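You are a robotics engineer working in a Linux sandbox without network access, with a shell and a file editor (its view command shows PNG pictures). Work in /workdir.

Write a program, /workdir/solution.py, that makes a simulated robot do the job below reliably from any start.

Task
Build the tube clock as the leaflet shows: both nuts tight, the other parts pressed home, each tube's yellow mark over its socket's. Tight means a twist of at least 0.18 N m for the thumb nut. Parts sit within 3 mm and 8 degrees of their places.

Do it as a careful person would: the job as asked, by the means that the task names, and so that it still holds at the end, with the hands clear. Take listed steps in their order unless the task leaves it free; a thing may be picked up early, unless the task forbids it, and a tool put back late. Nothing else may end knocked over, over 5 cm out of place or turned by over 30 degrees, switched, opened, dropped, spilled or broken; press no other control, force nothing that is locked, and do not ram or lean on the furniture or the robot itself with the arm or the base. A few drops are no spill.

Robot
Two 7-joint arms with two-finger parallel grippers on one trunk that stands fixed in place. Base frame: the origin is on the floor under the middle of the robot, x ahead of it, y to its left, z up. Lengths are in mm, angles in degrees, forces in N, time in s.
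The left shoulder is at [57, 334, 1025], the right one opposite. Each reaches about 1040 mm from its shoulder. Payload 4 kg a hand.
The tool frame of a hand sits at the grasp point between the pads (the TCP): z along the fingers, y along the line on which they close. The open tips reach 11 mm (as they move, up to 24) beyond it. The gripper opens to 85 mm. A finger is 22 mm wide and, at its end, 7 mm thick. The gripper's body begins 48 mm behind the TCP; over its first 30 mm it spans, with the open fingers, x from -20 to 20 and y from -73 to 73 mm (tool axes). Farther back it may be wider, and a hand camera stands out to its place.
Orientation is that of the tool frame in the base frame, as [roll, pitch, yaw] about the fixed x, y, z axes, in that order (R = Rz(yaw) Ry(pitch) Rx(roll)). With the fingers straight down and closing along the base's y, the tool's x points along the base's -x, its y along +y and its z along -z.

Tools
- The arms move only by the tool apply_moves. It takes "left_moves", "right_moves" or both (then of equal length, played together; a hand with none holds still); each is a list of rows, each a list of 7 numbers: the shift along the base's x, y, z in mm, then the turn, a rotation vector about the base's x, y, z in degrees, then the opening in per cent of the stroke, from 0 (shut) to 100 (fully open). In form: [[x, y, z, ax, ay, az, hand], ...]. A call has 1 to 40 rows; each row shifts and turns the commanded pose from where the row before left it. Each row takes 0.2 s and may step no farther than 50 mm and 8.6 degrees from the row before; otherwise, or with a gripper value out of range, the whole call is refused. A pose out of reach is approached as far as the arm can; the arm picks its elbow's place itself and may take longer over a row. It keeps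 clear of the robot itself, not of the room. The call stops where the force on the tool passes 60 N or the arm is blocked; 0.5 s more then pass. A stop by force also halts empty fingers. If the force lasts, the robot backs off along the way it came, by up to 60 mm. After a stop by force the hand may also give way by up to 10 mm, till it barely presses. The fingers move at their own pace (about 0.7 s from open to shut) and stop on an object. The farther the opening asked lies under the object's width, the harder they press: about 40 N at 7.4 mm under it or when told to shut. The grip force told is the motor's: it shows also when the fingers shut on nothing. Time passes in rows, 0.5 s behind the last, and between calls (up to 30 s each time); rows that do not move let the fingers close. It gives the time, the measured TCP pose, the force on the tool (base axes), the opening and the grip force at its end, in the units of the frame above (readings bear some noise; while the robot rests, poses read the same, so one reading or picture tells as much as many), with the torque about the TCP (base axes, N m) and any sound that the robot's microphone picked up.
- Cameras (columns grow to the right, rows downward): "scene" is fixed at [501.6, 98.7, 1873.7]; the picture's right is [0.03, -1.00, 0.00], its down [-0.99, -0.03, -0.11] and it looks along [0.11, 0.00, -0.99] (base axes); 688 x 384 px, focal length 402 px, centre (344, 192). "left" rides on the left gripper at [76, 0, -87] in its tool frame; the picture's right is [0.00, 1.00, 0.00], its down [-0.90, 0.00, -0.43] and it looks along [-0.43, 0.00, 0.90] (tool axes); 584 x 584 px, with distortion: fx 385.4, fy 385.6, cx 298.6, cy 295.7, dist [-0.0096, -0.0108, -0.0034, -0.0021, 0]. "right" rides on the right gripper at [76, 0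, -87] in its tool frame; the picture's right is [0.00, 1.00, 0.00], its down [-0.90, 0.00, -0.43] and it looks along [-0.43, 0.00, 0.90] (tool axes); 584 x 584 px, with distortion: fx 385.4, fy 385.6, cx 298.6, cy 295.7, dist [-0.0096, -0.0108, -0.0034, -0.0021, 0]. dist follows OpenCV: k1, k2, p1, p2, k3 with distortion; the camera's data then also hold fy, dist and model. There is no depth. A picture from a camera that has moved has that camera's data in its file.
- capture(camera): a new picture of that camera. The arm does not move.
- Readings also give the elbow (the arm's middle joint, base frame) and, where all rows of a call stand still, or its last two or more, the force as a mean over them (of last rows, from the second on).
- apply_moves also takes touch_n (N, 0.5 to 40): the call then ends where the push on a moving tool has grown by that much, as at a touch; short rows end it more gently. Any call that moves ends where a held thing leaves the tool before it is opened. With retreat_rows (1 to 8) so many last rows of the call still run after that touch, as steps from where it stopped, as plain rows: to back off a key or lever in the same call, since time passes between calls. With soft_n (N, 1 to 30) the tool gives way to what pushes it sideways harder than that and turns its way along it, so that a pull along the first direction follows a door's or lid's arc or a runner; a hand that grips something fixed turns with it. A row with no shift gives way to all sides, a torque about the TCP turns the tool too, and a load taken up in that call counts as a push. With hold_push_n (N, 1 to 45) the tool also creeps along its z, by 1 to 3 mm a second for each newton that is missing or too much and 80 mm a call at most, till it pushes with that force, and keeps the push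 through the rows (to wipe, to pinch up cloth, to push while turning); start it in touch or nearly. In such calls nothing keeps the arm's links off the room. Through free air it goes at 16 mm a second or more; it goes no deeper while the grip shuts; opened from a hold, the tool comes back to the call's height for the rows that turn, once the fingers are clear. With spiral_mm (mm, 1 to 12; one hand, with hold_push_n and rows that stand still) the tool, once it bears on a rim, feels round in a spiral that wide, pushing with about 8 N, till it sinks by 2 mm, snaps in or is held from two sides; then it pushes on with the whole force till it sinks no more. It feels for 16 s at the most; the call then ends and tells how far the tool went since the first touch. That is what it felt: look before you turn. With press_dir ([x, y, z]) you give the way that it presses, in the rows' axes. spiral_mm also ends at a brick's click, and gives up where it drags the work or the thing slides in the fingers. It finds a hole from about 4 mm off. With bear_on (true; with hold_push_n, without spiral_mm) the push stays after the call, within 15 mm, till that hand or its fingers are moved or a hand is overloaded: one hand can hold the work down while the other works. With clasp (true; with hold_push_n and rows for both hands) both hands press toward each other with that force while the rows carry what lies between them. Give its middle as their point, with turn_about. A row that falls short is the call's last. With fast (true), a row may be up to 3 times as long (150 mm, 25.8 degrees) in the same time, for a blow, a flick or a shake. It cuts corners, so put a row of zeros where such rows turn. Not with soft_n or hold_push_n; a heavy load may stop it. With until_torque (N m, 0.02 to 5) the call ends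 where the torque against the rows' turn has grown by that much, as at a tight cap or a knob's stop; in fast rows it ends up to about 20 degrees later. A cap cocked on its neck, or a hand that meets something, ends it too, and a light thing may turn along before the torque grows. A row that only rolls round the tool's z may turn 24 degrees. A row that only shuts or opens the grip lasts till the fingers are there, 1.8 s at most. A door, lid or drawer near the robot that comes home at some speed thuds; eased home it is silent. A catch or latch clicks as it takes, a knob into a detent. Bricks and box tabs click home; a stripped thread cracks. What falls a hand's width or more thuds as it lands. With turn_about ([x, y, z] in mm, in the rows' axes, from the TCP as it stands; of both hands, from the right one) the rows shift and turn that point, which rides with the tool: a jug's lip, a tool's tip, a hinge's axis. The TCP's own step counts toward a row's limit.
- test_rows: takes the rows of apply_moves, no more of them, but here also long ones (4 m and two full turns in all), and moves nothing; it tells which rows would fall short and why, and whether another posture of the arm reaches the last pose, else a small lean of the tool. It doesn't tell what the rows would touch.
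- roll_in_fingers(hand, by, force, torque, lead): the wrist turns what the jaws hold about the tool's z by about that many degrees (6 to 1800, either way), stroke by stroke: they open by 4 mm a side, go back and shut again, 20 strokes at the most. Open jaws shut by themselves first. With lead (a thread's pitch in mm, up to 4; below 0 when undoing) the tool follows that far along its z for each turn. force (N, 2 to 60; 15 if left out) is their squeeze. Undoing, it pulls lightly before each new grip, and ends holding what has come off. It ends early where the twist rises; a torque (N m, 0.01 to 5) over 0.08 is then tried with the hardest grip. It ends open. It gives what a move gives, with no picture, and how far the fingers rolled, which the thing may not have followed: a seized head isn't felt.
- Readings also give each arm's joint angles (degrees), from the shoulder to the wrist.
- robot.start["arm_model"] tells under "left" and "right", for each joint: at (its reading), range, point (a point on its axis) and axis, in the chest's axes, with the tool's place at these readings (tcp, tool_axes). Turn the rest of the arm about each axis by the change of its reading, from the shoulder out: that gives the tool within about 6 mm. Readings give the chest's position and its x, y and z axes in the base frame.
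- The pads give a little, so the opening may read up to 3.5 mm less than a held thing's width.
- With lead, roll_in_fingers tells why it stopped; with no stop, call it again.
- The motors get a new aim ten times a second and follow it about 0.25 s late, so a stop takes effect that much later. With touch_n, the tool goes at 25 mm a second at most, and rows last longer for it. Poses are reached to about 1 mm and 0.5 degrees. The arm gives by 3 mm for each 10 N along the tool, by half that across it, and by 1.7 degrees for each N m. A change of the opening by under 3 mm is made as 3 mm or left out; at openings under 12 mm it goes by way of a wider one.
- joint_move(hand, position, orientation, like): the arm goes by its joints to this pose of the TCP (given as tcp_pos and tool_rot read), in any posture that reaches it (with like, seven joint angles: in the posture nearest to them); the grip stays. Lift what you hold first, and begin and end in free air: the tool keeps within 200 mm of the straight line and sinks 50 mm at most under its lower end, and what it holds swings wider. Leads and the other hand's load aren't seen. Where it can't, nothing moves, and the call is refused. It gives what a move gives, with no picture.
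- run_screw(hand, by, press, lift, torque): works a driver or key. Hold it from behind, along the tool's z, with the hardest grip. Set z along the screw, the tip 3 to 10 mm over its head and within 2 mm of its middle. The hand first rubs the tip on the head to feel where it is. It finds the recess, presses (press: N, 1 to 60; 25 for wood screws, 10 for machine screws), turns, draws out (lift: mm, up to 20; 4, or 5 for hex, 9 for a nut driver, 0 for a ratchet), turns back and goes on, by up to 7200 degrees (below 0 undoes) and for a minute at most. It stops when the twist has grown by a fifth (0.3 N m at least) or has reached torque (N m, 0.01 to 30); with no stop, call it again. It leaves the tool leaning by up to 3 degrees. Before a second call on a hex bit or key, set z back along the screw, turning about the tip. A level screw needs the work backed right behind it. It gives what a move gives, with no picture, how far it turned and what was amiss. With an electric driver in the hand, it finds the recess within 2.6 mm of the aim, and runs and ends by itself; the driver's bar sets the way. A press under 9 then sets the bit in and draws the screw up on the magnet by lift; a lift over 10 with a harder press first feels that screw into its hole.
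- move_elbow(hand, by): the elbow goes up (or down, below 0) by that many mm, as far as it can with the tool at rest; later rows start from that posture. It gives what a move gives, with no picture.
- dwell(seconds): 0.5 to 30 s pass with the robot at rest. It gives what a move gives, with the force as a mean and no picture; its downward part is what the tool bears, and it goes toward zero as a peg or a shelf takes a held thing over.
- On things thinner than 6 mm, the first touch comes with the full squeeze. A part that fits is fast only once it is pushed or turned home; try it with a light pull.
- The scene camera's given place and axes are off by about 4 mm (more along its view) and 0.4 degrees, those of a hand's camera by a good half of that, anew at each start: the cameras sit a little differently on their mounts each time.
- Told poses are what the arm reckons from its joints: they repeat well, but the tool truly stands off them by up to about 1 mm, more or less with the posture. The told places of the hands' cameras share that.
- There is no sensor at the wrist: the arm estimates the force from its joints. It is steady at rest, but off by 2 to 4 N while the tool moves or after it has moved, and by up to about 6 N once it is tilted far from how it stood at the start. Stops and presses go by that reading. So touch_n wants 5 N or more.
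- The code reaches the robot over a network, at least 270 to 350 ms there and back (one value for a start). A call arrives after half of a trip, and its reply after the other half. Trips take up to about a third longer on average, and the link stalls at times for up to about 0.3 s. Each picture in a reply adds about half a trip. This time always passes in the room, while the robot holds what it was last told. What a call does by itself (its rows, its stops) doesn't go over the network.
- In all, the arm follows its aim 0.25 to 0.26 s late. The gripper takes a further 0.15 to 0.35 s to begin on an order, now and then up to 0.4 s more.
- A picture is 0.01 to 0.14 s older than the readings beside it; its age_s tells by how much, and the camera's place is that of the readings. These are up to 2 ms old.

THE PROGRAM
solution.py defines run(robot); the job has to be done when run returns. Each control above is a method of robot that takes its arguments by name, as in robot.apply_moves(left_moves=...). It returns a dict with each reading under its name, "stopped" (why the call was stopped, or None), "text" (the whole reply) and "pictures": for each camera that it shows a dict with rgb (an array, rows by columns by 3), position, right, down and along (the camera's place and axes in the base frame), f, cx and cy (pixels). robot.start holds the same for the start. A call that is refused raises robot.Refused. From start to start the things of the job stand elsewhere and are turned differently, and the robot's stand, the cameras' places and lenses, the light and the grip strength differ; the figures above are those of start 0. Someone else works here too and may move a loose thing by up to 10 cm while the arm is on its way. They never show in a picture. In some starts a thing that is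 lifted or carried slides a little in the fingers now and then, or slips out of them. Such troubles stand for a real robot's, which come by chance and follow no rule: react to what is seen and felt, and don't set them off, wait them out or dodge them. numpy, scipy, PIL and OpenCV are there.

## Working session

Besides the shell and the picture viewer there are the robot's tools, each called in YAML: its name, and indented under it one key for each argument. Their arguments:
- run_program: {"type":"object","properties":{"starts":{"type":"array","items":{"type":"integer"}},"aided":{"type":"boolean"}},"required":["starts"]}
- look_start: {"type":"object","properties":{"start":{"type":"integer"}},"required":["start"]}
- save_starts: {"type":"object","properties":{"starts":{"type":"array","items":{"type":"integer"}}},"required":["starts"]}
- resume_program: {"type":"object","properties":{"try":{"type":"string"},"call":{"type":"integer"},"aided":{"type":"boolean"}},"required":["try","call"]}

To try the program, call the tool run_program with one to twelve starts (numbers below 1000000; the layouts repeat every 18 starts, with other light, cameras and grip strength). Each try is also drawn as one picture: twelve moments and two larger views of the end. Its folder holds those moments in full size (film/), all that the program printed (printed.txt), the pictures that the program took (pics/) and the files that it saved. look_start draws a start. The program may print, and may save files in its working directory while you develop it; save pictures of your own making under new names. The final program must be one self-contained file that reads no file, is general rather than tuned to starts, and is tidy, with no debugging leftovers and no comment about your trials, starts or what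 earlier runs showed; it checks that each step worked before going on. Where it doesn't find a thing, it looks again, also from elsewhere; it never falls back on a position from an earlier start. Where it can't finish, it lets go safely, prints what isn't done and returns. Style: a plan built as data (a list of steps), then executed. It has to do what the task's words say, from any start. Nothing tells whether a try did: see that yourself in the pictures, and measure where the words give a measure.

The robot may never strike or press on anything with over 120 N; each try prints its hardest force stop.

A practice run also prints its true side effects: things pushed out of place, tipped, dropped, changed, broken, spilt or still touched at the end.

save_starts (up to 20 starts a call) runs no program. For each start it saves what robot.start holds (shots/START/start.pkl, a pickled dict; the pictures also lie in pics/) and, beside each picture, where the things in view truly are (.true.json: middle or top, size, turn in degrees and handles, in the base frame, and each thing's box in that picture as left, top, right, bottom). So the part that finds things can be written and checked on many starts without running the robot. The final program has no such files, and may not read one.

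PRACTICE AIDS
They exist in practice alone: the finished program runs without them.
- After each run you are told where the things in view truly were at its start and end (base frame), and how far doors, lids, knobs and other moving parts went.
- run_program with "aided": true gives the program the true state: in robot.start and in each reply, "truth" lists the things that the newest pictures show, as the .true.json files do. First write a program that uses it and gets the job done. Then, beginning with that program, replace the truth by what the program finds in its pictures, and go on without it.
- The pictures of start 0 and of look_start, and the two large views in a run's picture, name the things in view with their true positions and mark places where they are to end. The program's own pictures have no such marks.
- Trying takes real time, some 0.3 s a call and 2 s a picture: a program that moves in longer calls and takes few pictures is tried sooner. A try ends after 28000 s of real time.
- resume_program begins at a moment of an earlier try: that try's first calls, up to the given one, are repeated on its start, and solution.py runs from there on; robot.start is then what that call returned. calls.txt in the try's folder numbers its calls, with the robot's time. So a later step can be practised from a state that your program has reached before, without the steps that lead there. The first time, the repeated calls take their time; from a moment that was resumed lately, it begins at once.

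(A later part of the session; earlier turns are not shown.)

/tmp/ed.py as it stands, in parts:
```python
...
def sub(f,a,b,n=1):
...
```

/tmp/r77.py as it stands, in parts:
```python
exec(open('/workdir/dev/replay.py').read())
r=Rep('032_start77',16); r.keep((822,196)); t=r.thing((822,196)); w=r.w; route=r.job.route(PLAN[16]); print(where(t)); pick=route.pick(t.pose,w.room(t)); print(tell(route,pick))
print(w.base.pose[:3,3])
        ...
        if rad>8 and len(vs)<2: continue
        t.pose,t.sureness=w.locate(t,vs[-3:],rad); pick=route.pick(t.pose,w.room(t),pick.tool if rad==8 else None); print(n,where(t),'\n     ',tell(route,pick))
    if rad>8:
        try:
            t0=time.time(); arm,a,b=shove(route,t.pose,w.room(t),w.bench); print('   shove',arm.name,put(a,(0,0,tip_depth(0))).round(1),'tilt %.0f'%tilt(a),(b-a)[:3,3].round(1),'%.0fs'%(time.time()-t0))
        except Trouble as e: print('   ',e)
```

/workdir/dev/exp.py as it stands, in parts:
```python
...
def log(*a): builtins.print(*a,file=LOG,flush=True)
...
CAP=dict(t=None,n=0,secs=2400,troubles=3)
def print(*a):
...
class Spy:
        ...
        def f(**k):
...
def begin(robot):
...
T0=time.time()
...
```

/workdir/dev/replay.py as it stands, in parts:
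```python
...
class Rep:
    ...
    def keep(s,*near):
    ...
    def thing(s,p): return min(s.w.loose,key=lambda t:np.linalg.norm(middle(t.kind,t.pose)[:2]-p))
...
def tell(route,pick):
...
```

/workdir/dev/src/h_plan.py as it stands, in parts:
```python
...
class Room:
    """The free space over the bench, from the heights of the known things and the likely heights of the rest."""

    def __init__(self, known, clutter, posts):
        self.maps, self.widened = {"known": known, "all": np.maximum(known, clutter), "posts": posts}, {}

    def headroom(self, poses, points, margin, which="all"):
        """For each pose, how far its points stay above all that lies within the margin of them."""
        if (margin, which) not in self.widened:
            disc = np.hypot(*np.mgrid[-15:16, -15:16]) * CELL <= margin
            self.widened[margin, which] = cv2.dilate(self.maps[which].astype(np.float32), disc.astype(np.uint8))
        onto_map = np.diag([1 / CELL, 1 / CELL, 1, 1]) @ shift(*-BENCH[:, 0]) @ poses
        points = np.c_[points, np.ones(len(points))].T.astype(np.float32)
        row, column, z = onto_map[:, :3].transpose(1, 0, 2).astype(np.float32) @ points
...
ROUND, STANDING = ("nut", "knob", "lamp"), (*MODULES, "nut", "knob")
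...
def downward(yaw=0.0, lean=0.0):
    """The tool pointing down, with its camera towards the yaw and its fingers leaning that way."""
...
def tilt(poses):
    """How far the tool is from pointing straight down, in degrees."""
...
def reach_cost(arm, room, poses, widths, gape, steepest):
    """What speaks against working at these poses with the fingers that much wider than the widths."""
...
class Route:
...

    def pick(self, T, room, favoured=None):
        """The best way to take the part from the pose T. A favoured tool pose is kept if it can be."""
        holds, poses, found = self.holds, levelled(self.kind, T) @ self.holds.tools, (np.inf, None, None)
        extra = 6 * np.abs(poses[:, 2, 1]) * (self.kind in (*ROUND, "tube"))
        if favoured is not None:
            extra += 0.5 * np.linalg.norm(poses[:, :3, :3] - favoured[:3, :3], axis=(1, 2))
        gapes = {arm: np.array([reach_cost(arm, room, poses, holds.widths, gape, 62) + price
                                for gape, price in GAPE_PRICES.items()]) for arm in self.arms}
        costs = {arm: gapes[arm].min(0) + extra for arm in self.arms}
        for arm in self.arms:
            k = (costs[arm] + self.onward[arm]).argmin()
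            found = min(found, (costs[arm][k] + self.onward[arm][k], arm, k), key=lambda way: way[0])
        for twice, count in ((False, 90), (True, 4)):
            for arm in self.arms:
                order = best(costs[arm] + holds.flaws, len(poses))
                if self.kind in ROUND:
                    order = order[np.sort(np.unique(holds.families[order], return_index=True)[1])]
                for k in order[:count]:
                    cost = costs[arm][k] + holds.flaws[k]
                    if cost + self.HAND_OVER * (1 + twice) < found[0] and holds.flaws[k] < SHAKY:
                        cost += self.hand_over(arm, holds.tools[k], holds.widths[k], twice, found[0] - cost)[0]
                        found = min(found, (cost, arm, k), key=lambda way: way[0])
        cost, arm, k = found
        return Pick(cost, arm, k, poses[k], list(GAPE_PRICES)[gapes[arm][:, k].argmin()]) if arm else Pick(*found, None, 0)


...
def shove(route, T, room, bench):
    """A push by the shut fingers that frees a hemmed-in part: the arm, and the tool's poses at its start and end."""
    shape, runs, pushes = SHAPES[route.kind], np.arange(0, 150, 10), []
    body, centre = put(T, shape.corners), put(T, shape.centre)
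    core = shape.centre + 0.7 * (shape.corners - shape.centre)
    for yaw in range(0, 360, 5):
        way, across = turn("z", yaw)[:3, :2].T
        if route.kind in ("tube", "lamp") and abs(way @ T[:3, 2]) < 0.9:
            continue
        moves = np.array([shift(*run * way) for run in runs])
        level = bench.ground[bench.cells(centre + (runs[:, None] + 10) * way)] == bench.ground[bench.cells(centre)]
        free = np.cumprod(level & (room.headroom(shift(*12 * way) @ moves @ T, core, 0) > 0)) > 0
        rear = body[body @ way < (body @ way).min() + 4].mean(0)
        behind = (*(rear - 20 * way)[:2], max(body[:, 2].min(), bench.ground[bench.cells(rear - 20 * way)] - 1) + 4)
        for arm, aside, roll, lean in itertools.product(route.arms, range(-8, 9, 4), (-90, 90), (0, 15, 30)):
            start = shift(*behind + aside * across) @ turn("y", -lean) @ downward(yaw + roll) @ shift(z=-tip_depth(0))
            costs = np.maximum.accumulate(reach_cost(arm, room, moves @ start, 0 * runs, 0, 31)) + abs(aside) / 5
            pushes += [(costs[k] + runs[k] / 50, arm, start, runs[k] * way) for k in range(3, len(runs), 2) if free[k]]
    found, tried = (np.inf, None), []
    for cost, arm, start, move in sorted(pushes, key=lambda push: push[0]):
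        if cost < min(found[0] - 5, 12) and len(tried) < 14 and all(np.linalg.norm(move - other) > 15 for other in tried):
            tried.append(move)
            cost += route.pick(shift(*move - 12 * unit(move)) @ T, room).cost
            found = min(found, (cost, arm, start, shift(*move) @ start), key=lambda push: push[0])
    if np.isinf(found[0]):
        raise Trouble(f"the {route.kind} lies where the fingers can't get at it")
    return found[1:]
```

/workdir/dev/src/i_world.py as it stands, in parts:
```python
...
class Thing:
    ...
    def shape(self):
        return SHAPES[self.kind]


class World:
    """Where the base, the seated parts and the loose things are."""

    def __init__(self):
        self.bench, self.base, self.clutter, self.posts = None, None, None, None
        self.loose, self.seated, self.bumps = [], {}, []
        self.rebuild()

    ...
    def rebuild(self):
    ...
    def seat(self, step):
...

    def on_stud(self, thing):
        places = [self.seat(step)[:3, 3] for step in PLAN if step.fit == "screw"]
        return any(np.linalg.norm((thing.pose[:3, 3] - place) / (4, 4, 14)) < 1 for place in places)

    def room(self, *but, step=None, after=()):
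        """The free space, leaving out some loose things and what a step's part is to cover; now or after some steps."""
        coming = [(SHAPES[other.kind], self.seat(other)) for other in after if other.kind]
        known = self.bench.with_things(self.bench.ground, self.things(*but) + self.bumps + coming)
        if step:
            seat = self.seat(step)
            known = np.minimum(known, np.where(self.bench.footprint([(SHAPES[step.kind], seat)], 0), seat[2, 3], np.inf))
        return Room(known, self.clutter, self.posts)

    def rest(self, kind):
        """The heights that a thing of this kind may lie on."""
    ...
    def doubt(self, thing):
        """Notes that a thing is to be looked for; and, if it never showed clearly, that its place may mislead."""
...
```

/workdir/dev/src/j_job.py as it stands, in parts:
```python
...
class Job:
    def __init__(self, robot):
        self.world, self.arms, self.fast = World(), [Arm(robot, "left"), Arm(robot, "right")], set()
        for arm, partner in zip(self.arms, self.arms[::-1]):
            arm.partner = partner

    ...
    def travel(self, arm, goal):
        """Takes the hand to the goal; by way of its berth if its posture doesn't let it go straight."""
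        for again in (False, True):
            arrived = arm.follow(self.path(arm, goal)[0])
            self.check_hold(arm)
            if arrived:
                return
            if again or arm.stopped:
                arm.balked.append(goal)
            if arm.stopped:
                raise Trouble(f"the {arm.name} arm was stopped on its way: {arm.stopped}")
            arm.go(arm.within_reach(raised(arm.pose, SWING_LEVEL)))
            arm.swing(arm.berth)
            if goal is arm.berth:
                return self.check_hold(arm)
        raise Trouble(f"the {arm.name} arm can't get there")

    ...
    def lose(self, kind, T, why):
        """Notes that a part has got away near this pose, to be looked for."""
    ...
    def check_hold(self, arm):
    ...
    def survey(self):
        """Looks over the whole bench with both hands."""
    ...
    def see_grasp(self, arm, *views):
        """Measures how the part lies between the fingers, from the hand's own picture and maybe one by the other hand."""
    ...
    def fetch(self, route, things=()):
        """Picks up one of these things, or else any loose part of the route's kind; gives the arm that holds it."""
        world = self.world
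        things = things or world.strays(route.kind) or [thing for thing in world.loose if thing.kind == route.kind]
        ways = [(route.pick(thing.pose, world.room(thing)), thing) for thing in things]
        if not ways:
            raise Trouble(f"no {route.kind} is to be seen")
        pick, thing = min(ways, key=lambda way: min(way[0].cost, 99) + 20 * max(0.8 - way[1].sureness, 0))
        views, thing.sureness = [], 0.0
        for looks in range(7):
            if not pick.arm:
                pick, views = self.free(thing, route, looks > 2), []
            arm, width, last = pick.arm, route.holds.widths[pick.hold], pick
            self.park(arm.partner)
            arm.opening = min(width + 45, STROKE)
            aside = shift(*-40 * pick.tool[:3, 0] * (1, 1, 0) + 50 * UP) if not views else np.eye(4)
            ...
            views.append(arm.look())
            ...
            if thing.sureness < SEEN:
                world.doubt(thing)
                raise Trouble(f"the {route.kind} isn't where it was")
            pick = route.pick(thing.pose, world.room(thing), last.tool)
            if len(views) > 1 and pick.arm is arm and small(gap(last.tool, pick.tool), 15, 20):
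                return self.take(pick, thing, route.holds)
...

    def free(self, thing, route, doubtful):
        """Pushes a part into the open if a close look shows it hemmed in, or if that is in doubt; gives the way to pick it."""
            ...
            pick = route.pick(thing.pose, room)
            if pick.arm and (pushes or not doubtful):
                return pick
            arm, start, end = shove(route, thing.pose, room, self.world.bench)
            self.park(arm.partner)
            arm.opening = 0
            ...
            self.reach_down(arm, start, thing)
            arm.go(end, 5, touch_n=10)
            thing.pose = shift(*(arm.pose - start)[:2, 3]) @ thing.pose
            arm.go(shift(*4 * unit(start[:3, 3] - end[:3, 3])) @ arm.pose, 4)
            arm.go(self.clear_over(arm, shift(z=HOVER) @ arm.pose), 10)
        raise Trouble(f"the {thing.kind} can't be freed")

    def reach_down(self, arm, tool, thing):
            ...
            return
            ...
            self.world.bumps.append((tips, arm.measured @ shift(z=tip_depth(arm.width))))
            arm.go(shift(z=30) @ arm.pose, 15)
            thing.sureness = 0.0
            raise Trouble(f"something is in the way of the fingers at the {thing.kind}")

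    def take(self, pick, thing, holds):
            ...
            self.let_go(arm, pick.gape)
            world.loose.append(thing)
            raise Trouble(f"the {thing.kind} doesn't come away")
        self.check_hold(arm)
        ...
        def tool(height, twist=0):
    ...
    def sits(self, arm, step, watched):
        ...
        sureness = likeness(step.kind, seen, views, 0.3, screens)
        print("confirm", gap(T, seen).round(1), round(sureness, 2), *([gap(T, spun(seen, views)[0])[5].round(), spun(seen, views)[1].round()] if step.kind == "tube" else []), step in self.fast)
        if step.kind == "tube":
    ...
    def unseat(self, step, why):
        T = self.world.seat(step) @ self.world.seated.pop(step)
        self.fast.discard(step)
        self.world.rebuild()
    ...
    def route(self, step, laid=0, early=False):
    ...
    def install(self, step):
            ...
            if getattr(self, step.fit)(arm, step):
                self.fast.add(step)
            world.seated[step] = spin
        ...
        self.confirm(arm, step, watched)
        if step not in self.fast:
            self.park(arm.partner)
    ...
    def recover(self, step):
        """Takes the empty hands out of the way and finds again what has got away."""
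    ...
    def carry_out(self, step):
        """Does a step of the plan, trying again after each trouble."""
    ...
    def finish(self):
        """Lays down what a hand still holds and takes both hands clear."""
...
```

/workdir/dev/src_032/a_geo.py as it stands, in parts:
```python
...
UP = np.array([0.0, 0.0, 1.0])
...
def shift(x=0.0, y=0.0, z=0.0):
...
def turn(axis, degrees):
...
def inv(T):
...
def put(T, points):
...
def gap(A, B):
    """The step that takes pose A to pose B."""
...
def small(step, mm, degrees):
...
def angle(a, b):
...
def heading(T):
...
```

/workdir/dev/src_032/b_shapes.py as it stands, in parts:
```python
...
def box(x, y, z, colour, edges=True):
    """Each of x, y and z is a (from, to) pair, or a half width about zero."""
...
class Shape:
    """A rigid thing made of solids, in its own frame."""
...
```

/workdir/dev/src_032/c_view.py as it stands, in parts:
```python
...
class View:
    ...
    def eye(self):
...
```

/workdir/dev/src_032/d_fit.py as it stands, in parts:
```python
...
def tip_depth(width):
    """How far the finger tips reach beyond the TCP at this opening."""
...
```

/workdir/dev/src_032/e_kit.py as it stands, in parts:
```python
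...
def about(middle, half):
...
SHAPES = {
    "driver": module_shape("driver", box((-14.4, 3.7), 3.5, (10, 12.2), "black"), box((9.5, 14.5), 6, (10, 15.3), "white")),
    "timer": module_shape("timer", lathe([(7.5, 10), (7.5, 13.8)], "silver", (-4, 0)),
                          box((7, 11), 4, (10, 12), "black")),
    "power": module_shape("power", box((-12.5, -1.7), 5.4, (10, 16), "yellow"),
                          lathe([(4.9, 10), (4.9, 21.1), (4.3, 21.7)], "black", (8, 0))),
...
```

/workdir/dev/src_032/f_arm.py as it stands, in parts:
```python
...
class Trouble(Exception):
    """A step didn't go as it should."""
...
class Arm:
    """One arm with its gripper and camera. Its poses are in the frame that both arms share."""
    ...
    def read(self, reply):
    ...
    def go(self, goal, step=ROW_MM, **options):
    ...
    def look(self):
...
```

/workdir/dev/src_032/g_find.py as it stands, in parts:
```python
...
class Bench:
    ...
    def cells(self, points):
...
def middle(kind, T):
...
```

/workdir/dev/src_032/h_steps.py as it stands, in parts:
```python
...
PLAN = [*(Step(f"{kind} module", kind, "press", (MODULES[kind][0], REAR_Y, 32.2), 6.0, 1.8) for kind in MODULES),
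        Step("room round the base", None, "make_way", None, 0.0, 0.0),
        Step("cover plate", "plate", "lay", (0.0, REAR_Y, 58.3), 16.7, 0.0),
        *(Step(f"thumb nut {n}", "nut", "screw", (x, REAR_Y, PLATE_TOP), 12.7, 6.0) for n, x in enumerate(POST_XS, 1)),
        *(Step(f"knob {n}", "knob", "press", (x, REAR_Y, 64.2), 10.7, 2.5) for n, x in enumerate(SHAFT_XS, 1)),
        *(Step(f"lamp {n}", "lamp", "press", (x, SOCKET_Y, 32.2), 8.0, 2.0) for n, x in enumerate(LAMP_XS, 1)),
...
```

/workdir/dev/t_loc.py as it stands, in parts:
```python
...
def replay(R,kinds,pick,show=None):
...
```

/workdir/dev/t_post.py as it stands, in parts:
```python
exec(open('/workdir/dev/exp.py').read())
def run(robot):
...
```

```bash
cd /workdir && cat > /tmp/e3.py <<'EOF'
exec(open('/tmp/ed.py').read())
sub('h_plan.py','''    """A push by the shut fingers that frees a hemmed-in part: the arm, and the tool's poses at its start and end."""
    shape, runs, pushes = SHAPES[route.kind], np.arange(0, 150, 10), []
    body, centre = put(T, shape.corners), put(T, shape.centre)
    core = shape.centre + 0.7 * (shape.corners - shape.centre)
''','''    """A push by the shut fingers that frees a hemmed-in part, if there is one: the arm and the tool's first and last pose."""
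    shape, runs, pushes = SHAPES[route.kind], np.arange(0, 150, 10), []
    core = shape.centre + 0.7 * (shape.corners - shape.centre)
    T = shift(z=max((bench.ground[bench.cells(put(T, core))] + 1 - put(T, core)[:, 2]).max(), 0)) @ T
    body, centre = put(T, shape.corners), put(T, shape.centre)
''')
sub('h_plan.py','''    found, tried = (np.inf, None), []
''','''    found, tried = (np.inf,), []
''')
sub('h_plan.py','''    if np.isinf(found[0]):
        raise Trouble(f"the {route.kind} lies where the fingers can't get at it")
    return found[1:]''','''    return found[1:]''')
sub('h_plan.py','''    """The free space over the bench, from the heights of the known things and the likely heights of the rest."""

    def __init__(self, known, clutter, posts):
        self.maps, self.widened = {"known": known, "all": np.maximum(known, clutter), "posts": posts}, {}
''','''    """The free space over the bench, from the heights of the known things and the likely heights of the rest;
    and the tool poses at which a grip has failed."""

    def __init__(self, known, clutter, posts, misses):
        self.maps = {"known": known, "all": np.maximum(known, clutter), "posts": posts}
        self.widened, self.misses = {}, misses
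''')
sub('h_plan.py','''    def pick(self, T, room, favoured=None):
        """The best way to take the part from the pose T. A favoured tool pose is kept if it can be."""
''','''    def pick(self, T, room, favoured=np.eye(4), favour=0.0):
        """The best way to take the part from the pose T; the more favour, the nearer it keeps to a favoured tool pose."""
''')
sub('h_plan.py','''        if favoured is not None:
            extra += 0.5 * np.linalg.norm(poses[:, :3, :3] - favoured[:3, :3], axis=(1, 2))
''','''        extra += favour * np.linalg.norm((poses - favoured) / (1, 1, 1, 50), axis=(1, 2))
        for miss in room.misses:
            near = np.linalg.norm((poses - miss) @ (0, 0, 20, 1), axis=1) < 9
            extra += 4 * (near & (np.abs(poses[:, :3, 1] @ miss[:3, 1]) > 0.9))
''')
sub('i_world.py','''        self.loose, self.seated, self.bumps = [], {}, []
''','''        self.loose, self.seated, self.bumps, self.misses = [], {}, [], []
''')
sub('i_world.py','''        return Room(known, self.clutter, self.posts)
''','''        return Room(known, self.clutter, self.posts, self.misses)

    def misses_at(self, thing):
        return sum(np.linalg.norm((miss[:3, 3] - middle(thing.kind, thing.pose))[:2]) < 55 for miss in self.misses)
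''')
sub('i_world.py','''    def on_stud(self, thing):
''','''    def fixed(self, thing):
        """Notes that a thing doesn't come away: if it stands in a seat of its kind, it is pressed home there."""
        for step in PLAN:
            if (step.kind, step.fit) == (thing.kind, "press") and step not in self.seated:
                spin = turn("z", heading(inv(self.seat(step)) @ thing.pose))
                if small(gap(self.seat(step) @ spin, thing.pose), 3, 8):
                    self.seated[step] = spin if thing.kind in ROUND else np.eye(4)
                    self.fast.add(step)
                    return self.rebuild()
        self.loose.append(thing)

    def on_stud(self, thing):
''')
sub('i_world.py','''        self.loose, self.seated, self.bumps, self.misses = [], {}, [], []
''','''        self.loose, self.seated, self.fast, self.bumps, self.misses = [], {}, set(), [], []
''')
sub('j_job.py','''        self.world, self.arms, self.fast = World(), [Arm(robot, "left"), Arm(robot, "right")], set()
''','''        self.world, self.arms = World(), [Arm(robot, "left"), Arm(robot, "right")]
''')
sub('j_job.py','''            world.loose.append(thing)
            raise Trouble(f"the {thing.kind} doesn't come away")''','''            world.fixed(thing)
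            raise Trouble(f"the {thing.kind} doesn't come away")''')
sub('j_job.py','''        views, thing.sureness = [], 0.0
        for looks in range(7):
            if not pick.arm:
                pick, views = self.free(thing, route, looks > 2), []
''','''        views, thing.sureness, balky = [], 0.0, world.misses_at(thing) > 1
        for looks in range(7):
            if not pick.arm or balky and not looks:
                pick, views = self.free(thing, route, balky or looks > 2), []
''')
sub('j_job.py','''            pick = route.pick(thing.pose, world.room(thing), last.tool)
''','''            pick = route.pick(thing.pose, world.room(thing), last.tool, 0.5 * max(looks, 1))
''')
sub('j_job.py','''            if pick.arm and (pushes or not doubtful):
                return pick
            arm, start, end = shove(route, thing.pose, room, self.world.bench)
''','''            push = (not pick.arm or doubtful and not pushes) and shove(route, thing.pose, room, self.world.bench)
            if not push and pick.arm:
                return pick
            if not push:
                break
            arm, start, end = push
''')
sub('j_job.py','''            arm.go(end, 5, touch_n=10)
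''','''            arm.go(end, 5, touch_n=10)
            self.world.misses.clear()
''')
sub('j_job.py','''        raise Trouble(f"the {thing.kind} can't be freed")
''','''        raise Trouble(f"the {thing.kind} lies where the fingers can't get at it")
''')
sub('j_job.py','''            arm.go(shift(z=30) @ arm.pose, 15)
            thing.sureness = 0.0
''','''            self.world.misses.append(tool)
            arm.go(shift(z=30) @ arm.pose, 15)
            thing.sureness = 0.0
''')
sub('j_job.py','''            world.doubt(thing)
            self.lose(thing.kind, thing.pose, f"the fingers missed the {thing.kind}")
''','''            world.doubt(thing)
            world.misses.append(pick.tool)
            self.lose(thing.kind, thing.pose, f"the fingers missed the {thing.kind}")
''')
sub('j_job.py','''        self.check_hold(arm)
        self.see_grasp(arm, arm.look())
        return arm
''','''        self.check_hold(arm)
        self.see_grasp(arm, arm.look())
        world.misses.clear()
        return arm
''') if 0 else None
import re
p='/workdir/dev/src/j_job.py'; s=open(p).read()
s=s.replace('step in self.fast','step in world.fast').replace('        self.fast.discard(step)','        self.world.fast.discard(step)').replace('self.fast.add(step)','world.fast.add(step)').replace('step not in self.fast','step not in world.fast')
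open(p,'w').write(s)
EOF
python3 /tmp/e3.py; grep -n "\.fast" dev/src/*.py dev/*.py | cut -c1-170; grep -n "Room(" dev/src/*.py; grep -n "def heading" -A4 dev/src/a_geo.py;  grep -n "def small" -A4 dev/src/a_geo.py
```

```text
dev/src/i_world.py:20:        self.loose, self.seated, self.fast, self.bumps, self.misses = [], {}, set(), [], []
dev/src/i_world.py:52:                    self.fast.add(step)
dev/src/j_job.py:471:        print("confirm", gap(T, seen).round(1), round(sureness, 2), *([gap(T, spun(seen, views)[0])[5].round(), spun(seen, views)[1].round()] if step
dev/src/j_job.py:476:        return sureness > (0.1 if step in world.fast else 0.5 if step.kind == "nut" else 0.25) and small(gap(T, seen), 3, 8)
dev/src/j_job.py:490:        self.world.fast.discard(step)
dev/src/j_job.py:538:                world.fast.add(step)
dev/src/j_job.py:543:        if step not in world.fast:
dev/src/j_job.py:547:            world.fast.add(step)
dev/exp.py:83:            loose=[(t.kind,t.pose,t.sureness) for t in w.loose],seated={s.name:v for s,v in w.seated.items()},fast=[s.name for s in job.fast],n=SPY[0].n,t=S
dev/exp.py:99:        if step in job.fast: continue
dev/final_032.py:1702:        self.world, self.arms, self.fast = World(), [Arm(robot, "left"), Arm(robot, "right")], set()
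dev/final_032.py:2155:        return sureness > (0.1 if step in self.fast else 0.5 if step.kind == "nut" else 0.25) and small(gap(T, seen), 3, 8)
dev/final_032.py:2169:        self.fast.discard(step)
dev/final_032.py:2216:                self.fast.add(step)
dev/final_032.py:2221:        if step not in self.fast:
dev/final_032.py:2225:            self.fast.add(step)
dev/lib.py:147:    job.fast={s for s in PLAN if s.name in st.get('fast',st['seated'])}
dev/replay.py:20:            if step.kind: w.seated[step]=np.eye(4); job.fast.add(step)
dev/src/i_world.py:67:        return Room(known, self.clutter, self.posts, self.misses)
64:def heading(T):
65-    return float(np.degrees(np.arctan2(T[1, 0], T[0, 0])))
66-
67-
68-def axes_zy(z, y):
56:def small(step, mm, degrees):
57-    return np.linalg.norm(step[:3]) < mm and np.linalg.norm(step[3:]) < degrees
58-
59-
60-def angle(a, b):
```

```bash
cd /workdir && cat > /tmp/e4.py <<'EOF'
exec(open('/tmp/ed.py').read())
sub('i_world.py','''
    def misses_at(self, thing):
        return sum(np.linalg.norm((miss[:3, 3] - middle(thing.kind, thing.pose))[:2]) < 55 for miss in self.misses)
''','')
sub('i_world.py','''        return SHAPES[self.kind]

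''','''        return SHAPES[self.kind]

    def near(self, T):
        return np.linalg.norm((T[:3, 3] - middle(self.kind, self.pose))[:2]) < 55

''')
sub('j_job.py','''        views, thing.sureness, balky = [], 0.0, world.misses_at(thing) > 1
''','''        views, thing.sureness, balky = [], 0.0, thing.kind != "plate" and sum(map(thing.near, world.misses)) > 1
''')
sub('j_job.py','''        self.check_hold(arm)
        self.see_grasp(arm, arm.look())
        return arm
''','''        world.misses = [miss for miss in world.misses if not thing.near(miss)]
        self.check_hold(arm)
        self.see_grasp(arm, arm.look())
        return arm
''')
EOF
python3 /tmp/e4.py; sed -i 's/job\.fast/job.world.fast/g' dev/exp.py dev/lib.py dev/replay.py
sed -i 's/route.pick(t.pose,w.room(t),pick.tool if rad==8 else None)/route.pick(t.pose,w.room(t),pick.tool,0.5*max(len(vs)-1,1)*(rad==8))/' /tmp/r74.py /tmp/r77.py
cat > /tmp/r77d.py <<'EOF'
exec(open('/workdir/dev/replay.py').read())
r=Rep('032_start77',16); r.keep((822,196)); t=r.thing((822,196)); w=r.w; route=r.job.route(PLAN[16])
P=pickle.load(open('/tmp/p77.pk','rb'))
tips = Shape([box(8, about(side * (36 / 2 + 3.5), 2.5), (-1, 1), "black") for side in (-1, 1)])
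p0=route.pick(P[1],w.room(t))
for bump in (0,1):
  if bump: w.bumps.append((tips,shift(z=12)@p0.tool@shift(z=tip_depth(36)))); w.misses.append(p0.tool)
  for T in P:
    print(middle('tube',T).round(),tell(route,route.pick(T,w.room(t))))
    push=shove(route,T,w.room(t),w.bench)
    if push: arm,a,b=push; print('   shove',arm.name,put(a,(0,0,tip_depth(0))).round(1),'tilt %.0f'%tilt(a),(b-a)[:3,3].round(1))
    else: print('   none')
EOF
python3 /tmp/r77d.py; python3 /tmp/r74.py
```

```text
[826. 194. 771.] 24.6 left tilt 30 w 20.2 gape 16 flaw 0.0 tool [810.5 213.7 787.8] in part [-1.3 -5.  21. ]
   shove left [790.1 233.8 765.1] tilt 15 [ 17.2 -24.6   0. ]
[827. 194. 770.] 24.4 left tilt 28 w 20.2 gape 16 flaw 0.0 tool [811.6 214.2 790.3] in part [-3.   0.  19.8]
   shove left [793.6 235.1 765. ] tilt 15 [ 21.1 -45.3   0. ]
[826. 194. 770.] 24.5 left tilt 27 w 20.2 gape 16 flaw 1.8 tool [800.2 218.1 790.3] in part [-2.6 -1.5 10.7]
   shove left [793.  236.1 765. ] tilt 15 [ 21.1 -45.3   0. ]
[827. 195. 767.] 24.6 left tilt 36 w 20.2 gape 16 flaw 0.0 tool [809.2 216.7 786.5] in part [-2.4  0.6 20.5]
   none
[825. 194. 763.] 25.5 left tilt 35 w 20.2 gape 16 flaw 0.0 tool [808.7 216.7 784. ] in part [-2.5  0.  20.5]
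   shove left [795.2 237.5 765. ] tilt 15 [ 17.1 -47.    0. ]
[824. 193. 762.] inf
   none
[824. 194. 758.] inf
   shove left [796.9 239.2 765. ] tilt 15 [  7.8 -29.    0. ]
[825. 194. 763.] 27.3 left tilt 24 w 20.2 gape 16 flaw 0.0 tool [811.8 214.1 784.5] in part [-0.8 -2.9 19.8]
   none
[824. 194. 765.] 23.4 left tilt 24 w 20.2 gape 16 flaw 0.8 tool [802.2 217.4 790.4] in part [-1.1 -4.1 13.2]
   none
[826. 194. 771.] 25.7 left tilt 12 w 11.0 gape 16 flaw 3.5 tool [792.5 224.5 791.5] in part [-0.  -5.8 -5.4]
   shove left [790.1 233.8 765.1] tilt 15 [ 17.2 -24.6   0. ]
[827. 194. 770.] inf
   shove left [793.6 235.1 765. ] tilt 15 [ 12.7 -27.2   0. ]
[826. 194. 770.] 26.5 left tilt 30 w 70.0 gape 16 flaw 3.0 tool [822.1 189.2 781.1] in part [-2.  -3.5 35. ]
   shove left [793.  236.1 765. ] tilt 15 [ 12.7 -27.2   0. ]
[827. 195. 767.] inf
   none
[825. 194. 763.] inf
   none
[824. 193. 762.] inf
   none
[824. 194. 758.] inf
   shove left [796.9 239.2 765. ] tilt 15 [  7.8 -29.    0. ]
[825. 194. 763.] inf
   none
[824. 194. 765.] inf
   none
tube [731.8 440.  771.2] tilt 92 axis 137 mark [-0.66 -0.72 -0.23] s 1.18
9.8 left tilt 15 w 6.0 gape 16 flaw 3.4 tool [756.9 409.4 792.8] in part [-3.  0. -5.]
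549 tube [732.1 440.3 772. ] tilt 90 axis 137 mark [-0.67 -0.71 -0.22] s 1.09 
      9.8 left tilt 15 w 6.0 gape 16 flaw 3.4 tool [757.7 409.2 792.4] in part [-3.  0. -5.]
551 tube [732.5 440.  771.8] tilt 90 axis 137 mark [-0.66 -0.71 -0.23] s 1.06 
      9.8 left tilt 15 w 6.0 gape 16 flaw 3.4 tool [758.2 409.  792.2] in part [-3.  0. -5.]
563 tube [731.5 439.6 772.2] tilt 90 axis 139 mark [-0.63 -0.72 -0.29] s 1.14 
      9.8 left tilt 15 w 6.0 gape 16 flaw 3.4 tool [758.1 409.3 792.5] in part [-3.  0. -5.]
565 tube [731.3 440.1 772. ] tilt 90 axis 139 mark [-0.64 -0.72 -0.27] s 1.14 
      9.8 left tilt 15 w 6.0 gape 16 flaw 3.4 tool [757.9 409.8 792.4] in part [-3.  0. -5.]
567 tube [731.8 440.  772.1] tilt 90 axis 139 mark [-0.05 -0.07 -1.  ] s 1.01 
      11.2 left tilt 30 w 18.0 gape 16 flaw 1.0 tool [719.6 450.9 789.9] in part [-0.  -3.  39.3]
580 tube [732.5 440.8 772.2] tilt 90 axis 139 mark [-0.58 -0.68 -0.45] s 1.12 
      10.5 left tilt 30 w 18.0 gape 16 flaw 1.0 tool [720.3 451.5 790.1] in part [-2.6 -1.5 39.3]
582 tube [732.4 440.7 772. ] tilt 90 axis 139 mark [-0.54 -0.62 -0.56] s 1.10 
      10.5 left tilt 30 w 18.0 gape 16 flaw 1.0 tool [720.3 451.5 789.9] in part [-2.6 -1.5 39.3]
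584 tube [732.6 441.2 772.7] tilt 99 axis 139 mark [ 0.27  0.07 -0.96] s 1.06 
      8.6 left tilt 16 w 20.2 gape 6 flaw 0.2 tool [746.7 421.9 796.1] in part [-0.  -3.4 14.4]
586 tube [732.7 441.  771.9] tilt 90 axis 139 mark [-0.58 -0.67 -0.46] s 0.98 
      11.7 left tilt 30 w 18.0 gape 16 flaw 1.0 tool [720.6 451.8 789.7] in part [-2.6 -1.5 39.3]
588 tube [732.7 441.  771.8] tilt 90 axis 139 mark [-0.65 -0.75 -0.13] s 1.05 
      10.5 left tilt 30 w 18.0 gape 16 flaw 1.0 tool [720.5 451.9 789.5] in part [-2.9 -0.8 39.3]
590 tube [732.6 441.  772. ] tilt 90 axis 139 mark [-0.65 -0.76 -0.05] s 1.05 
      10.5 left tilt 30 w 18.0 gape 16 flaw 1.0 tool [720.5 451.8 789.7] in part [-3.   0.  39.3]
592 tube [732.4 441.  772. ] tilt 90 axis 139 mark [-0.66 -0.76 -0.  ] s 1.10 
      10.5 left tilt 30 w 18.0 gape 16 flaw 1.0 tool [720.3 451.9 789.7] in part [-3.   0.  39.3]
```

```bash
cd /workdir && cat > /tmp/r77e.py <<'EOF'
exec(open('/workdir/dev/replay.py').read())
r=Rep('032_start77',16); r.keep((822,196)); t=r.thing((822,196)); w=r.w; route=r.job.route(PLAN[16]); bench=w.bench; room=w.room(t)
P=pickle.load(open('/tmp/p77.pk','rb'))
for T in (P[3],P[5],P[7],P[8]):
    print(middle('tube',T).round(), angle(T[:3,2],UP).round(), np.degrees(np.arctan2(T[1,2],T[0,2])).round())
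    shape, runs, pushes = SHAPES[route.kind], np.arange(0, 150, 10), []
    core = shape.centre + 0.7 * (shape.corners - shape.centre)
    T = shift(z=max((bench.ground[bench.cells(put(T, core))] + 1 - put(T, core)[:, 2]).max(), 0)) @ T
    body, centre = put(T, shape.corners), put(T, shape.centre)
    for yaw in range(0, 360, 5):
        way, across = turn("z", yaw)[:3, :2].T
        if abs(way @ T[:3, 2]) < 0.8: continue
        moves = np.array([shift(*run * way) for run in runs])
        level = bench.ground[bench.cells(centre + (runs[:, None] + 10) * way)] == bench.ground[bench.cells(centre)]
        hr=room.headroom(shift(*12 * way) @ moves @ T, core, 0)
        rear = body[body @ way < (body @ way).min() + 4].mean(0)
        behind = (*(rear - 20 * way)[:2], max(body[:, 2].min(), bench.ground[bench.cells(rear - 20 * way)] - 1) + 4)
        bestc=np.full(len(runs),np.inf)
        for arm, aside, roll, lean in itertools.product(route.arms, range(-8, 9, 4), (-90, 90), (0, 15, 30)):
            start = shift(*behind + aside * across) @ turn("y", -lean) @ downward(yaw + roll) @ shift(z=-tip_depth(0))
            bestc=np.minimum(bestc,np.maximum.accumulate(reach_cost(arm, room, moves @ start, 0 * runs, 0, 31)) + abs(aside) / 5)
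        if yaw>250 or yaw%15==0: print('  ',yaw,round(way@T[:3,2],2),np.cumprod(level).sum(),np.cumprod(hr>0).sum(),bestc[[0,1,3,5,7]].round(1))
EOF
python3 /tmp/r77e.py
```

```text
Traceback (most recent call last):
  File "/tmp/r77e.py", line 5, in <module>
    print(middle('tube',T).round(), angle(T[:3,2],UP).round(), np.degrees(np.arctan2(T[1,2],T[0,2])).round())
                                    ^^^^^^^^^^^^^^^^^^^^^^^
AttributeError: 'float' object has no attribute 'round'
```

```bash
cd /workdir && sed -i 's/angle(T\[:3,2\],UP).round()/round(angle(T[:3,2],UP))/' /tmp/r77e.py && python3 /tmp/r77e.py
```

```text
[827. 195. 767.] 101 -44.0
   105 -0.84 6 0 [ 8.1 10.2 10.2 18.9 18.9]
   120 -0.94 3 0 [inf inf inf inf inf]
   135 -0.98 2 1 [8.1 inf inf inf inf]
   150 -0.95 1 2 [ 9.5 11.2  inf  inf  inf]
   165 -0.86 1 2 [inf inf inf inf inf]
   285 0.84 15 15 [11.7 11.7 11.7 12.5 12.5]
   290 0.88 15 13 [11.7 11.7 11.7 11.7 11.7]
   295 0.92 15 11 [10.9 10.9 11.7 11.7 11.7]
   300 0.94 15 9 [10.9 11.7 11.7 11.7 11.7]
   305 0.96 15 8 [11.7 11.7 11.7 11.7 11.7]
   310 0.98 15 7 [11.7 11.7 11.7 11.7 11.7]
   315 0.98 15 0 [12.5 12.5 12.5 12.5 12.5]
   320 0.98 15 0 [12.5 12.5 12.5 12.5 12.5]
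   325 0.97 15 0 [16.7 16.7 16.7 16.7 16.7]
   330 0.95 15 0 [16.7 17.5 17.5 17.5 17.5]
   335 0.93 15 0 [17.5 18.9 18.9 18.9 18.9]
   340 0.89 15 0 [18.9 18.9 18.9 18.9 18.9]
   345 0.86 15 0 [18.9 18.9 18.9 18.9 18.9]
   350 0.81 15 0 [16.7 18.9 18.9 18.9 18.9]
[824. 193. 762.] 97 -50.0
   105 -0.9 5 0 [ 7.3  9.4  9.4 17.9 17.9]
   120 -0.98 2 0 [9.1 9.1 9.1 inf inf]
   135 -0.99 1 2 [11.1  inf  inf  inf  inf]
   150 -0.93 1 2 [8.1 inf inf inf inf]
   165 -0.82 1 1 [11.1  inf  inf  inf  inf]
   275 0.81 15 15 [12.5 12.5 12.5 12.5 12.5]
   280 0.86 15 15 [12.5 12.5 12.5 12.5 12.5]
   285 0.9 15 15 [11.7 11.7 11.7 11.7 11.7]
   290 0.93 15 14 [10.9 10.9 11.7 11.7 11.7]
   295 0.96 15 12 [10.9 10.9 11.7 11.7 11.7]
   300 0.98 15 10 [10.9 11.7 11.7 11.7 11.7]
   305 0.99 15 8 [11.7 11.7 11.7 11.7 11.7]
   310 0.99 15 7 [11.7 11.7 11.7 11.7 11.7]
   315 0.99 15 7 [11.7 12.5 12.5 12.5 12.5]
   320 0.98 15 0 [12.5 12.5 12.5 12.5 12.5]
   325 0.96 15 0 [16.7 16.7 16.7 16.7 16.7]
   330 0.93 15 0 [17.5 17.5 17.5 17.5 17.5]
   335 0.9 15 0 [18.9 18.9 18.9 18.9 18.9]
   340 0.86 15 0 [18.9 18.9 18.9 18.9 18.9]
   345 0.82 15 0 [15.9 18.9 18.9 18.9 18.9]
[825. 194. 763.] 100 -45.0
   105 -0.86 5 0 [ 7.3 10.2 10.2 18.1 18.1]
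   120 -0.95 2 0 [11.9 11.9 11.9 20.5  inf]
   135 -0.98 1 0 [10.3  inf  inf  inf  inf]
   150 -0.95 1 0 [10.3 11.2  inf  inf  inf]
   165 -0.85 1 0 [inf inf inf inf inf]
   280 0.81 15 15 [12.5 12.5 12.5 12.5 12.5]
   285 0.86 15 15 [11.7 11.7 11.7 11.7 11.7]
   290 0.89 15 14 [10.9 11.7 11.7 11.7 11.7]
   295 0.93 15 11 [10.9 10.9 11.7 11.7 11.7]
   300 0.95 15 9 [10.9 11.7 11.7 11.7 11.7]
   305 0.97 15 8 [11.7 11.7 11.7 11.7 11.7]
   310 0.98 15 7 [11.7 11.7 11.7 11.7 11.7]
   315 0.98 15 6 [11.7 11.7 12.5 12.5 12.5]
   320 0.98 15 6 [12.5 12.5 12.5 12.5 12.5]
   325 0.97 15 0 [15.9 16.7 16.7 16.7 16.7]
   330 0.95 15 0 [16.7 17.5 17.5 17.5 17.5]
   335 0.92 15 0 [17.5 17.5 17.5 17.5 17.5]
   340 0.89 15 0 [16.2 18.9 18.9 18.9 18.9]
   345 0.85 15 0 [16.2 18.9 18.9 18.9 18.9]
   350 0.8 15 0 [18.9 18.9 18.9 18.9 18.9]
[824. 194. 765.] 111 -47.0
   105 -0.83 4 0 [16.6 19.5 19.5 19.5 19.5]
   120 -0.91 2 0 [18.2 18.2 20.5 23.   inf]
   135 -0.93 1 2 [inf inf inf inf inf]
   150 -0.89 1 1 [inf inf inf inf inf]
   285 0.83 15 15 [11.7 11.7 11.7 12.5 12.5]
   290 0.86 15 15 [11.7 11.7 11.7 11.7 11.7]
   295 0.89 15 12 [10.9 10.9 11.7 11.7 11.7]
   300 0.91 15 10 [10.9 11.7 11.7 11.7 11.7]
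   305 0.93 15 8 [11.7 11.7 11.7 11.7 11.7]
   310 0.93 15 7 [11.7 11.7 11.7 11.7 11.7]
   315 0.93 15 7 [11.7 11.7 11.7 12.5 12.5]
   320 0.93 15 6 [12.5 12.5 12.5 12.5 12.5]
   325 0.91 15 0 [12.5 12.5 12.5 12.5 12.5]
   330 0.89 15 0 [16.1 16.7 16.7 16.7 16.7]
   335 0.86 15 0 [14.  17.5 17.5 17.5 17.5]
   340 0.83 15 0 [16.3 17.5 17.5 17.5 17.5]
```

```bash
cd /workdir && python3 - <<'EOF'
exec(open('/tmp/ed.py').read())
sub('h_plan.py','cost < min(found[0] - 5, 12)','cost < min(found[0] - 5, 14.5)')
EOF
python3 /tmp/r77d.py; sed -n 80,140p dev/exp.py; cat dev/x.py | head -30
```

```text
[826. 194. 771.] 24.6 left tilt 30 w 20.2 gape 16 flaw 0.0 tool [810.5 213.7 787.8] in part [-1.3 -5.  21. ]
   shove left [790.  234.7 765.1] tilt 15 [ 38.  -81.6   0. ]
[827. 194. 770.] 24.4 left tilt 28 w 20.2 gape 16 flaw 0.0 tool [811.6 214.2 790.3] in part [-3.   0.  19.8]
   shove left [793.6 235.1 765. ] tilt 15 [ 38.  -81.6   0. ]
[826. 194. 770.] 24.5 left tilt 27 w 20.2 gape 16 flaw 1.8 tool [800.2 218.1 790.3] in part [-2.6 -1.5 10.7]
   shove left [789.4 234.4 765. ] tilt 15 [ 38.  -81.6   0. ]
[827. 195. 767.] 24.6 left tilt 36 w 20.2 gape 16 flaw 0.0 tool [809.2 216.7 786.5] in part [-2.4  0.6 20.5]
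   shove left [790.8 234.7 765. ] tilt 15 [ 38.  -81.6   0. ]
[825. 194. 763.] 25.5 left tilt 35 w 20.2 gape 16 flaw 0.0 tool [808.7 216.7 784. ] in part [-2.5  0.  20.5]
   shove left [795.2 237.5 765. ] tilt 15 [ 30.8 -84.6   0. ]
[824. 193. 762.] inf
   shove left [787.6 233.  765. ] tilt 15 [ 40.2 -57.3   0. ]
[824. 194. 758.] inf
   shove left [790.  236.3 765. ] tilt 15 [ 46.5 -99.7   0. ]
[825. 194. 763.] 27.3 left tilt 24 w 20.2 gape 16 flaw 0.0 tool [811.8 214.1 784.5] in part [-0.8 -2.9 19.8]
   shove left [790.6 235.8 765. ] tilt 15 [ 38.  -81.6   0. ]
[824. 194. 765.] 23.4 left tilt 24 w 20.2 gape 16 flaw 0.8 tool [802.2 217.4 790.4] in part [-1.1 -4.1 13.2]
   shove left [789.1 233.6 765. ] tilt 15 [ 45.  -77.9   0. ]
[826. 194. 771.] 25.7 left tilt 12 w 11.0 gape 16 flaw 3.5 tool [792.5 224.5 791.5] in part [-0.  -5.8 -5.4]
   shove left [790.1 233.8 765.1] tilt 15 [ 17.2 -24.6   0. ]
[827. 194. 770.] inf
   shove left [793.6 235.1 765. ] tilt 15 [ 12.7 -27.2   0. ]
[826. 194. 770.] 26.5 left tilt 30 w 70.0 gape 16 flaw 3.0 tool [822.1 189.2 781.1] in part [-2.  -3.5 35. ]
   shove left [793.  236.1 765. ] tilt 15 [ 12.7 -27.2   0. ]
[827. 195. 767.] inf
   shove left [788.1 232.3 765. ] tilt 15 [ 17.2 -24.6   0. ]
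[825. 194. 763.] inf
   shove left [788.6 234.  765. ] tilt 15 [ 15. -26.   0.]
[824. 193. 762.] inf
   shove left [788.9 234.2 765. ] tilt 15 [ 15. -26.   0.]
[824. 194. 758.] inf
   shove left [796.9 239.2 765. ] tilt 15 [  7.8 -29.    0. ]
[825. 194. 763.] inf
   shove left [788.6 233.9 765. ] tilt 15 [ 15. -26.   0.]
[824. 194. 765.] inf
   shove left [787.3 231.6 765. ] tilt 15 [ 17.2 -24.6   0. ]
    if not w.base: return
    st=dict(arms=[{k:(v if k!='part' else v and (v.kind,v.pose)) for k,v in a.__dict__.items() if k not in('robot','partner')} for a in job.arms],
            world={k:v for k,v in w.__dict__.items() if k not in('bench','loose','seated','base','bumps')},bumps=[([s.points for s in sh.solids],T) for sh,T in w.bumps],base=w.base.pose,bench=w.bench.__dict__|{'mat':w.bench.mat.points},
            loose=[(t.kind,t.pose,t.sureness) for t in w.loose],seated={s.name:v for s,v in w.seated.items()},fast=[s.name for s in job.world.fast],n=SPY[0].n,t=SPY[0].last['t'],start=SPY[0].start)
    pickle.dump(st,open('s%03d.pk'%SPY[0].n,'wb')); log('== state',SPY[0].n,tag,'real %.0f'%(time.time()-T0))
    d='/workdir/states'; os.makedirs(d,exist_ok=True); shutil.copy('s%03d.pk'%SPY[0].n,d+'/%s.pk'%key(SPY[0].last))
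@wrap(Job,'survey')
def _(f,job):
    f(job); dump(job,'survey'); log('  stock',*['%s%s%.2f'%(t.kind[:2],middle(t.kind,t.pose)[:2].astype(int),t.sureness) for t in job.world.loose])
def key(r): return '%.1f_%.0f_%.0f'%(r['t'],r['left_tcp_pos'][0]*10,r['right_tcp_pos'][0]*10)
def begin(robot):
    if robot.start['t']==0:
        SPY[0]=Spy(robot); pickle.dump(robot.start,open('start.pkl','wb')); return Job(SPY[0])
    me=np.array(key(robot.start).split('_'),float); f=min(glob.glob('/workdir/states/*.pk'),key=lambda f:(np.abs(np.array(os.path.basename(f)[:-3].split('_'),float)-me)@(1,.3,.3),-os.path.getmtime(f))); log('resume',f,me)
    st=pickle.load(open(f,'rb')); SPY[0]=Spy(robot,st['n']); return restore(st,SPY[0])
T0=time.time()
def drive(robot,plan=None):
    job=begin(robot); bad=[]
    for step in plan or PLAN:
        if step in job.world.fast: continue
        dump(job,step.name); CAP.update(t=time.time(),n=0)
        try: job.carry_out(step)
        except Exception as e:
            log(traceback.format_exc()); bad.append(step.name+' '+repr(e)[:70]); CAP['t']=None
            try: job.finish()
            except Exception as e: log(traceback.format_exc()); bad.append('FINISH '+repr(e)[:70]); break
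            if len(bad)>2 or not job.world.base or step.kind=='plate': break
    CAP['t']=None
    try: job.finish()
    except Exception as e: log(traceback.format_exc()); bad.append('FINISH '+repr(e)[:70])
    log('== end',bad,'real %.0f'%(time.time()-T0)); builtins.print(bad or 'ALL','real %.0f'%(time.time()-T0))
exec(open('/workdir/dev/lib.py').read())
ims=[]
for n in (26,28,33,24):
    arms,S,C,T=survey_run(n); vs=[a.view(p['pic']) for a,p in S]; w=load_world(n); b=w.bench; rest=w.rest('nut')
    for t in [t for t in T if 'nut' in t['name'] and (t['tilt']>10 or n==24)]+([{'centre':[700,-395,760],'tilt':180}] if n==28 else []):
        t0=time.time(); c=np.array(t['centre']); f=b.candidates('nut',vs,b.around(c,10),rest,1)
        print(n,c,t['tilt'],[(middle('nut',P).round(),round(angle(P[:3,2],UP)),round(s,2)) for P,s in f],round(time.time()-t0,1))
        P=f[0][0]; sh=showing(vs,SHAPES['nut'],P)
        sh=sorted(sh,key=lambda v:np.linalg.norm(v.eye-c))[:4]; cs=[a.view(p['pic']) for a,p in C]; cs=[v for v in cs if v.shows(v.pixel(c),20) and np.linalg.norm(v.eye-c)<230][:3]
        if cs: print('  close',[(middle('nut',P).round(),round(angle(P[:3,2],UP)),round(s,2)) for P,s in b.candidates('nut',cs,b.around(c,10),rest,1)])
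        row=[label(crop(v,c,24,160,items=[(SHAPES['nut'],P)]),'%d %.0f'%(n,np.linalg.norm(v.eye-c))) for v in sh+cs][:4]; ims+=row+[row[0]*0]*(4-len(row))
tile(ims,8)
```

```bash
cd /workdir && cat > solution.py <<'EOF'
exec(open('/workdir/dev/exp.py').read())
def run(robot):
    job=begin(robot); job.survey(); w=job.world; out=[]
    def part(name,f):
        CAP.update(t=time.time(),n=0); log('=====',name)
        try: f(); out.append(name+' ok')
        except Exception as e: log(traceback.format_exc()); out.append(name+' '+repr(e)[:80]); CAP['t']=None; job.finish()
    t=min(w.loose,key=lambda t:np.linalg.norm(middle(t.kind,t.pose)[:2]-(822,196)))
    def shoving():
        w.misses=[shift(*middle(t.kind,t.pose))]*2
        job.fetch(job.route(PLAN[11]),[t]); job.carry_out(PLAN[11])
    Job.press=lambda s,a,st: a.snapped
    def again(step):
        try: job.unseat(step,'test')
        except Trouble: pass
        job.recover(step); job.carry_out(step)
    if t.kind=='tube' and np.linalg.norm(middle(t.kind,t.pose)[:2]-(822,196))<15:
        part('shove',shoving); part('knob',lambda:job.carry_out(PLAN[7])); part('knob again',lambda:again(PLAN[7]))
    else:
        part('module',lambda:job.carry_out(PLAN[0])); part('module again',lambda:again(PLAN[0]))
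        part('lamp',lambda:job.carry_out(PLAN[9])); part('lamp again',lambda:again(PLAN[9]))
        part('tube',lambda:job.carry_out(PLAN[16])); part('tube again',lambda:again(PLAN[16]))
    CAP['t']=None; job.finish(); builtins.print(out,'real %.0f'%(time.time()-T0))
EOF
```

```text
(no output)
```

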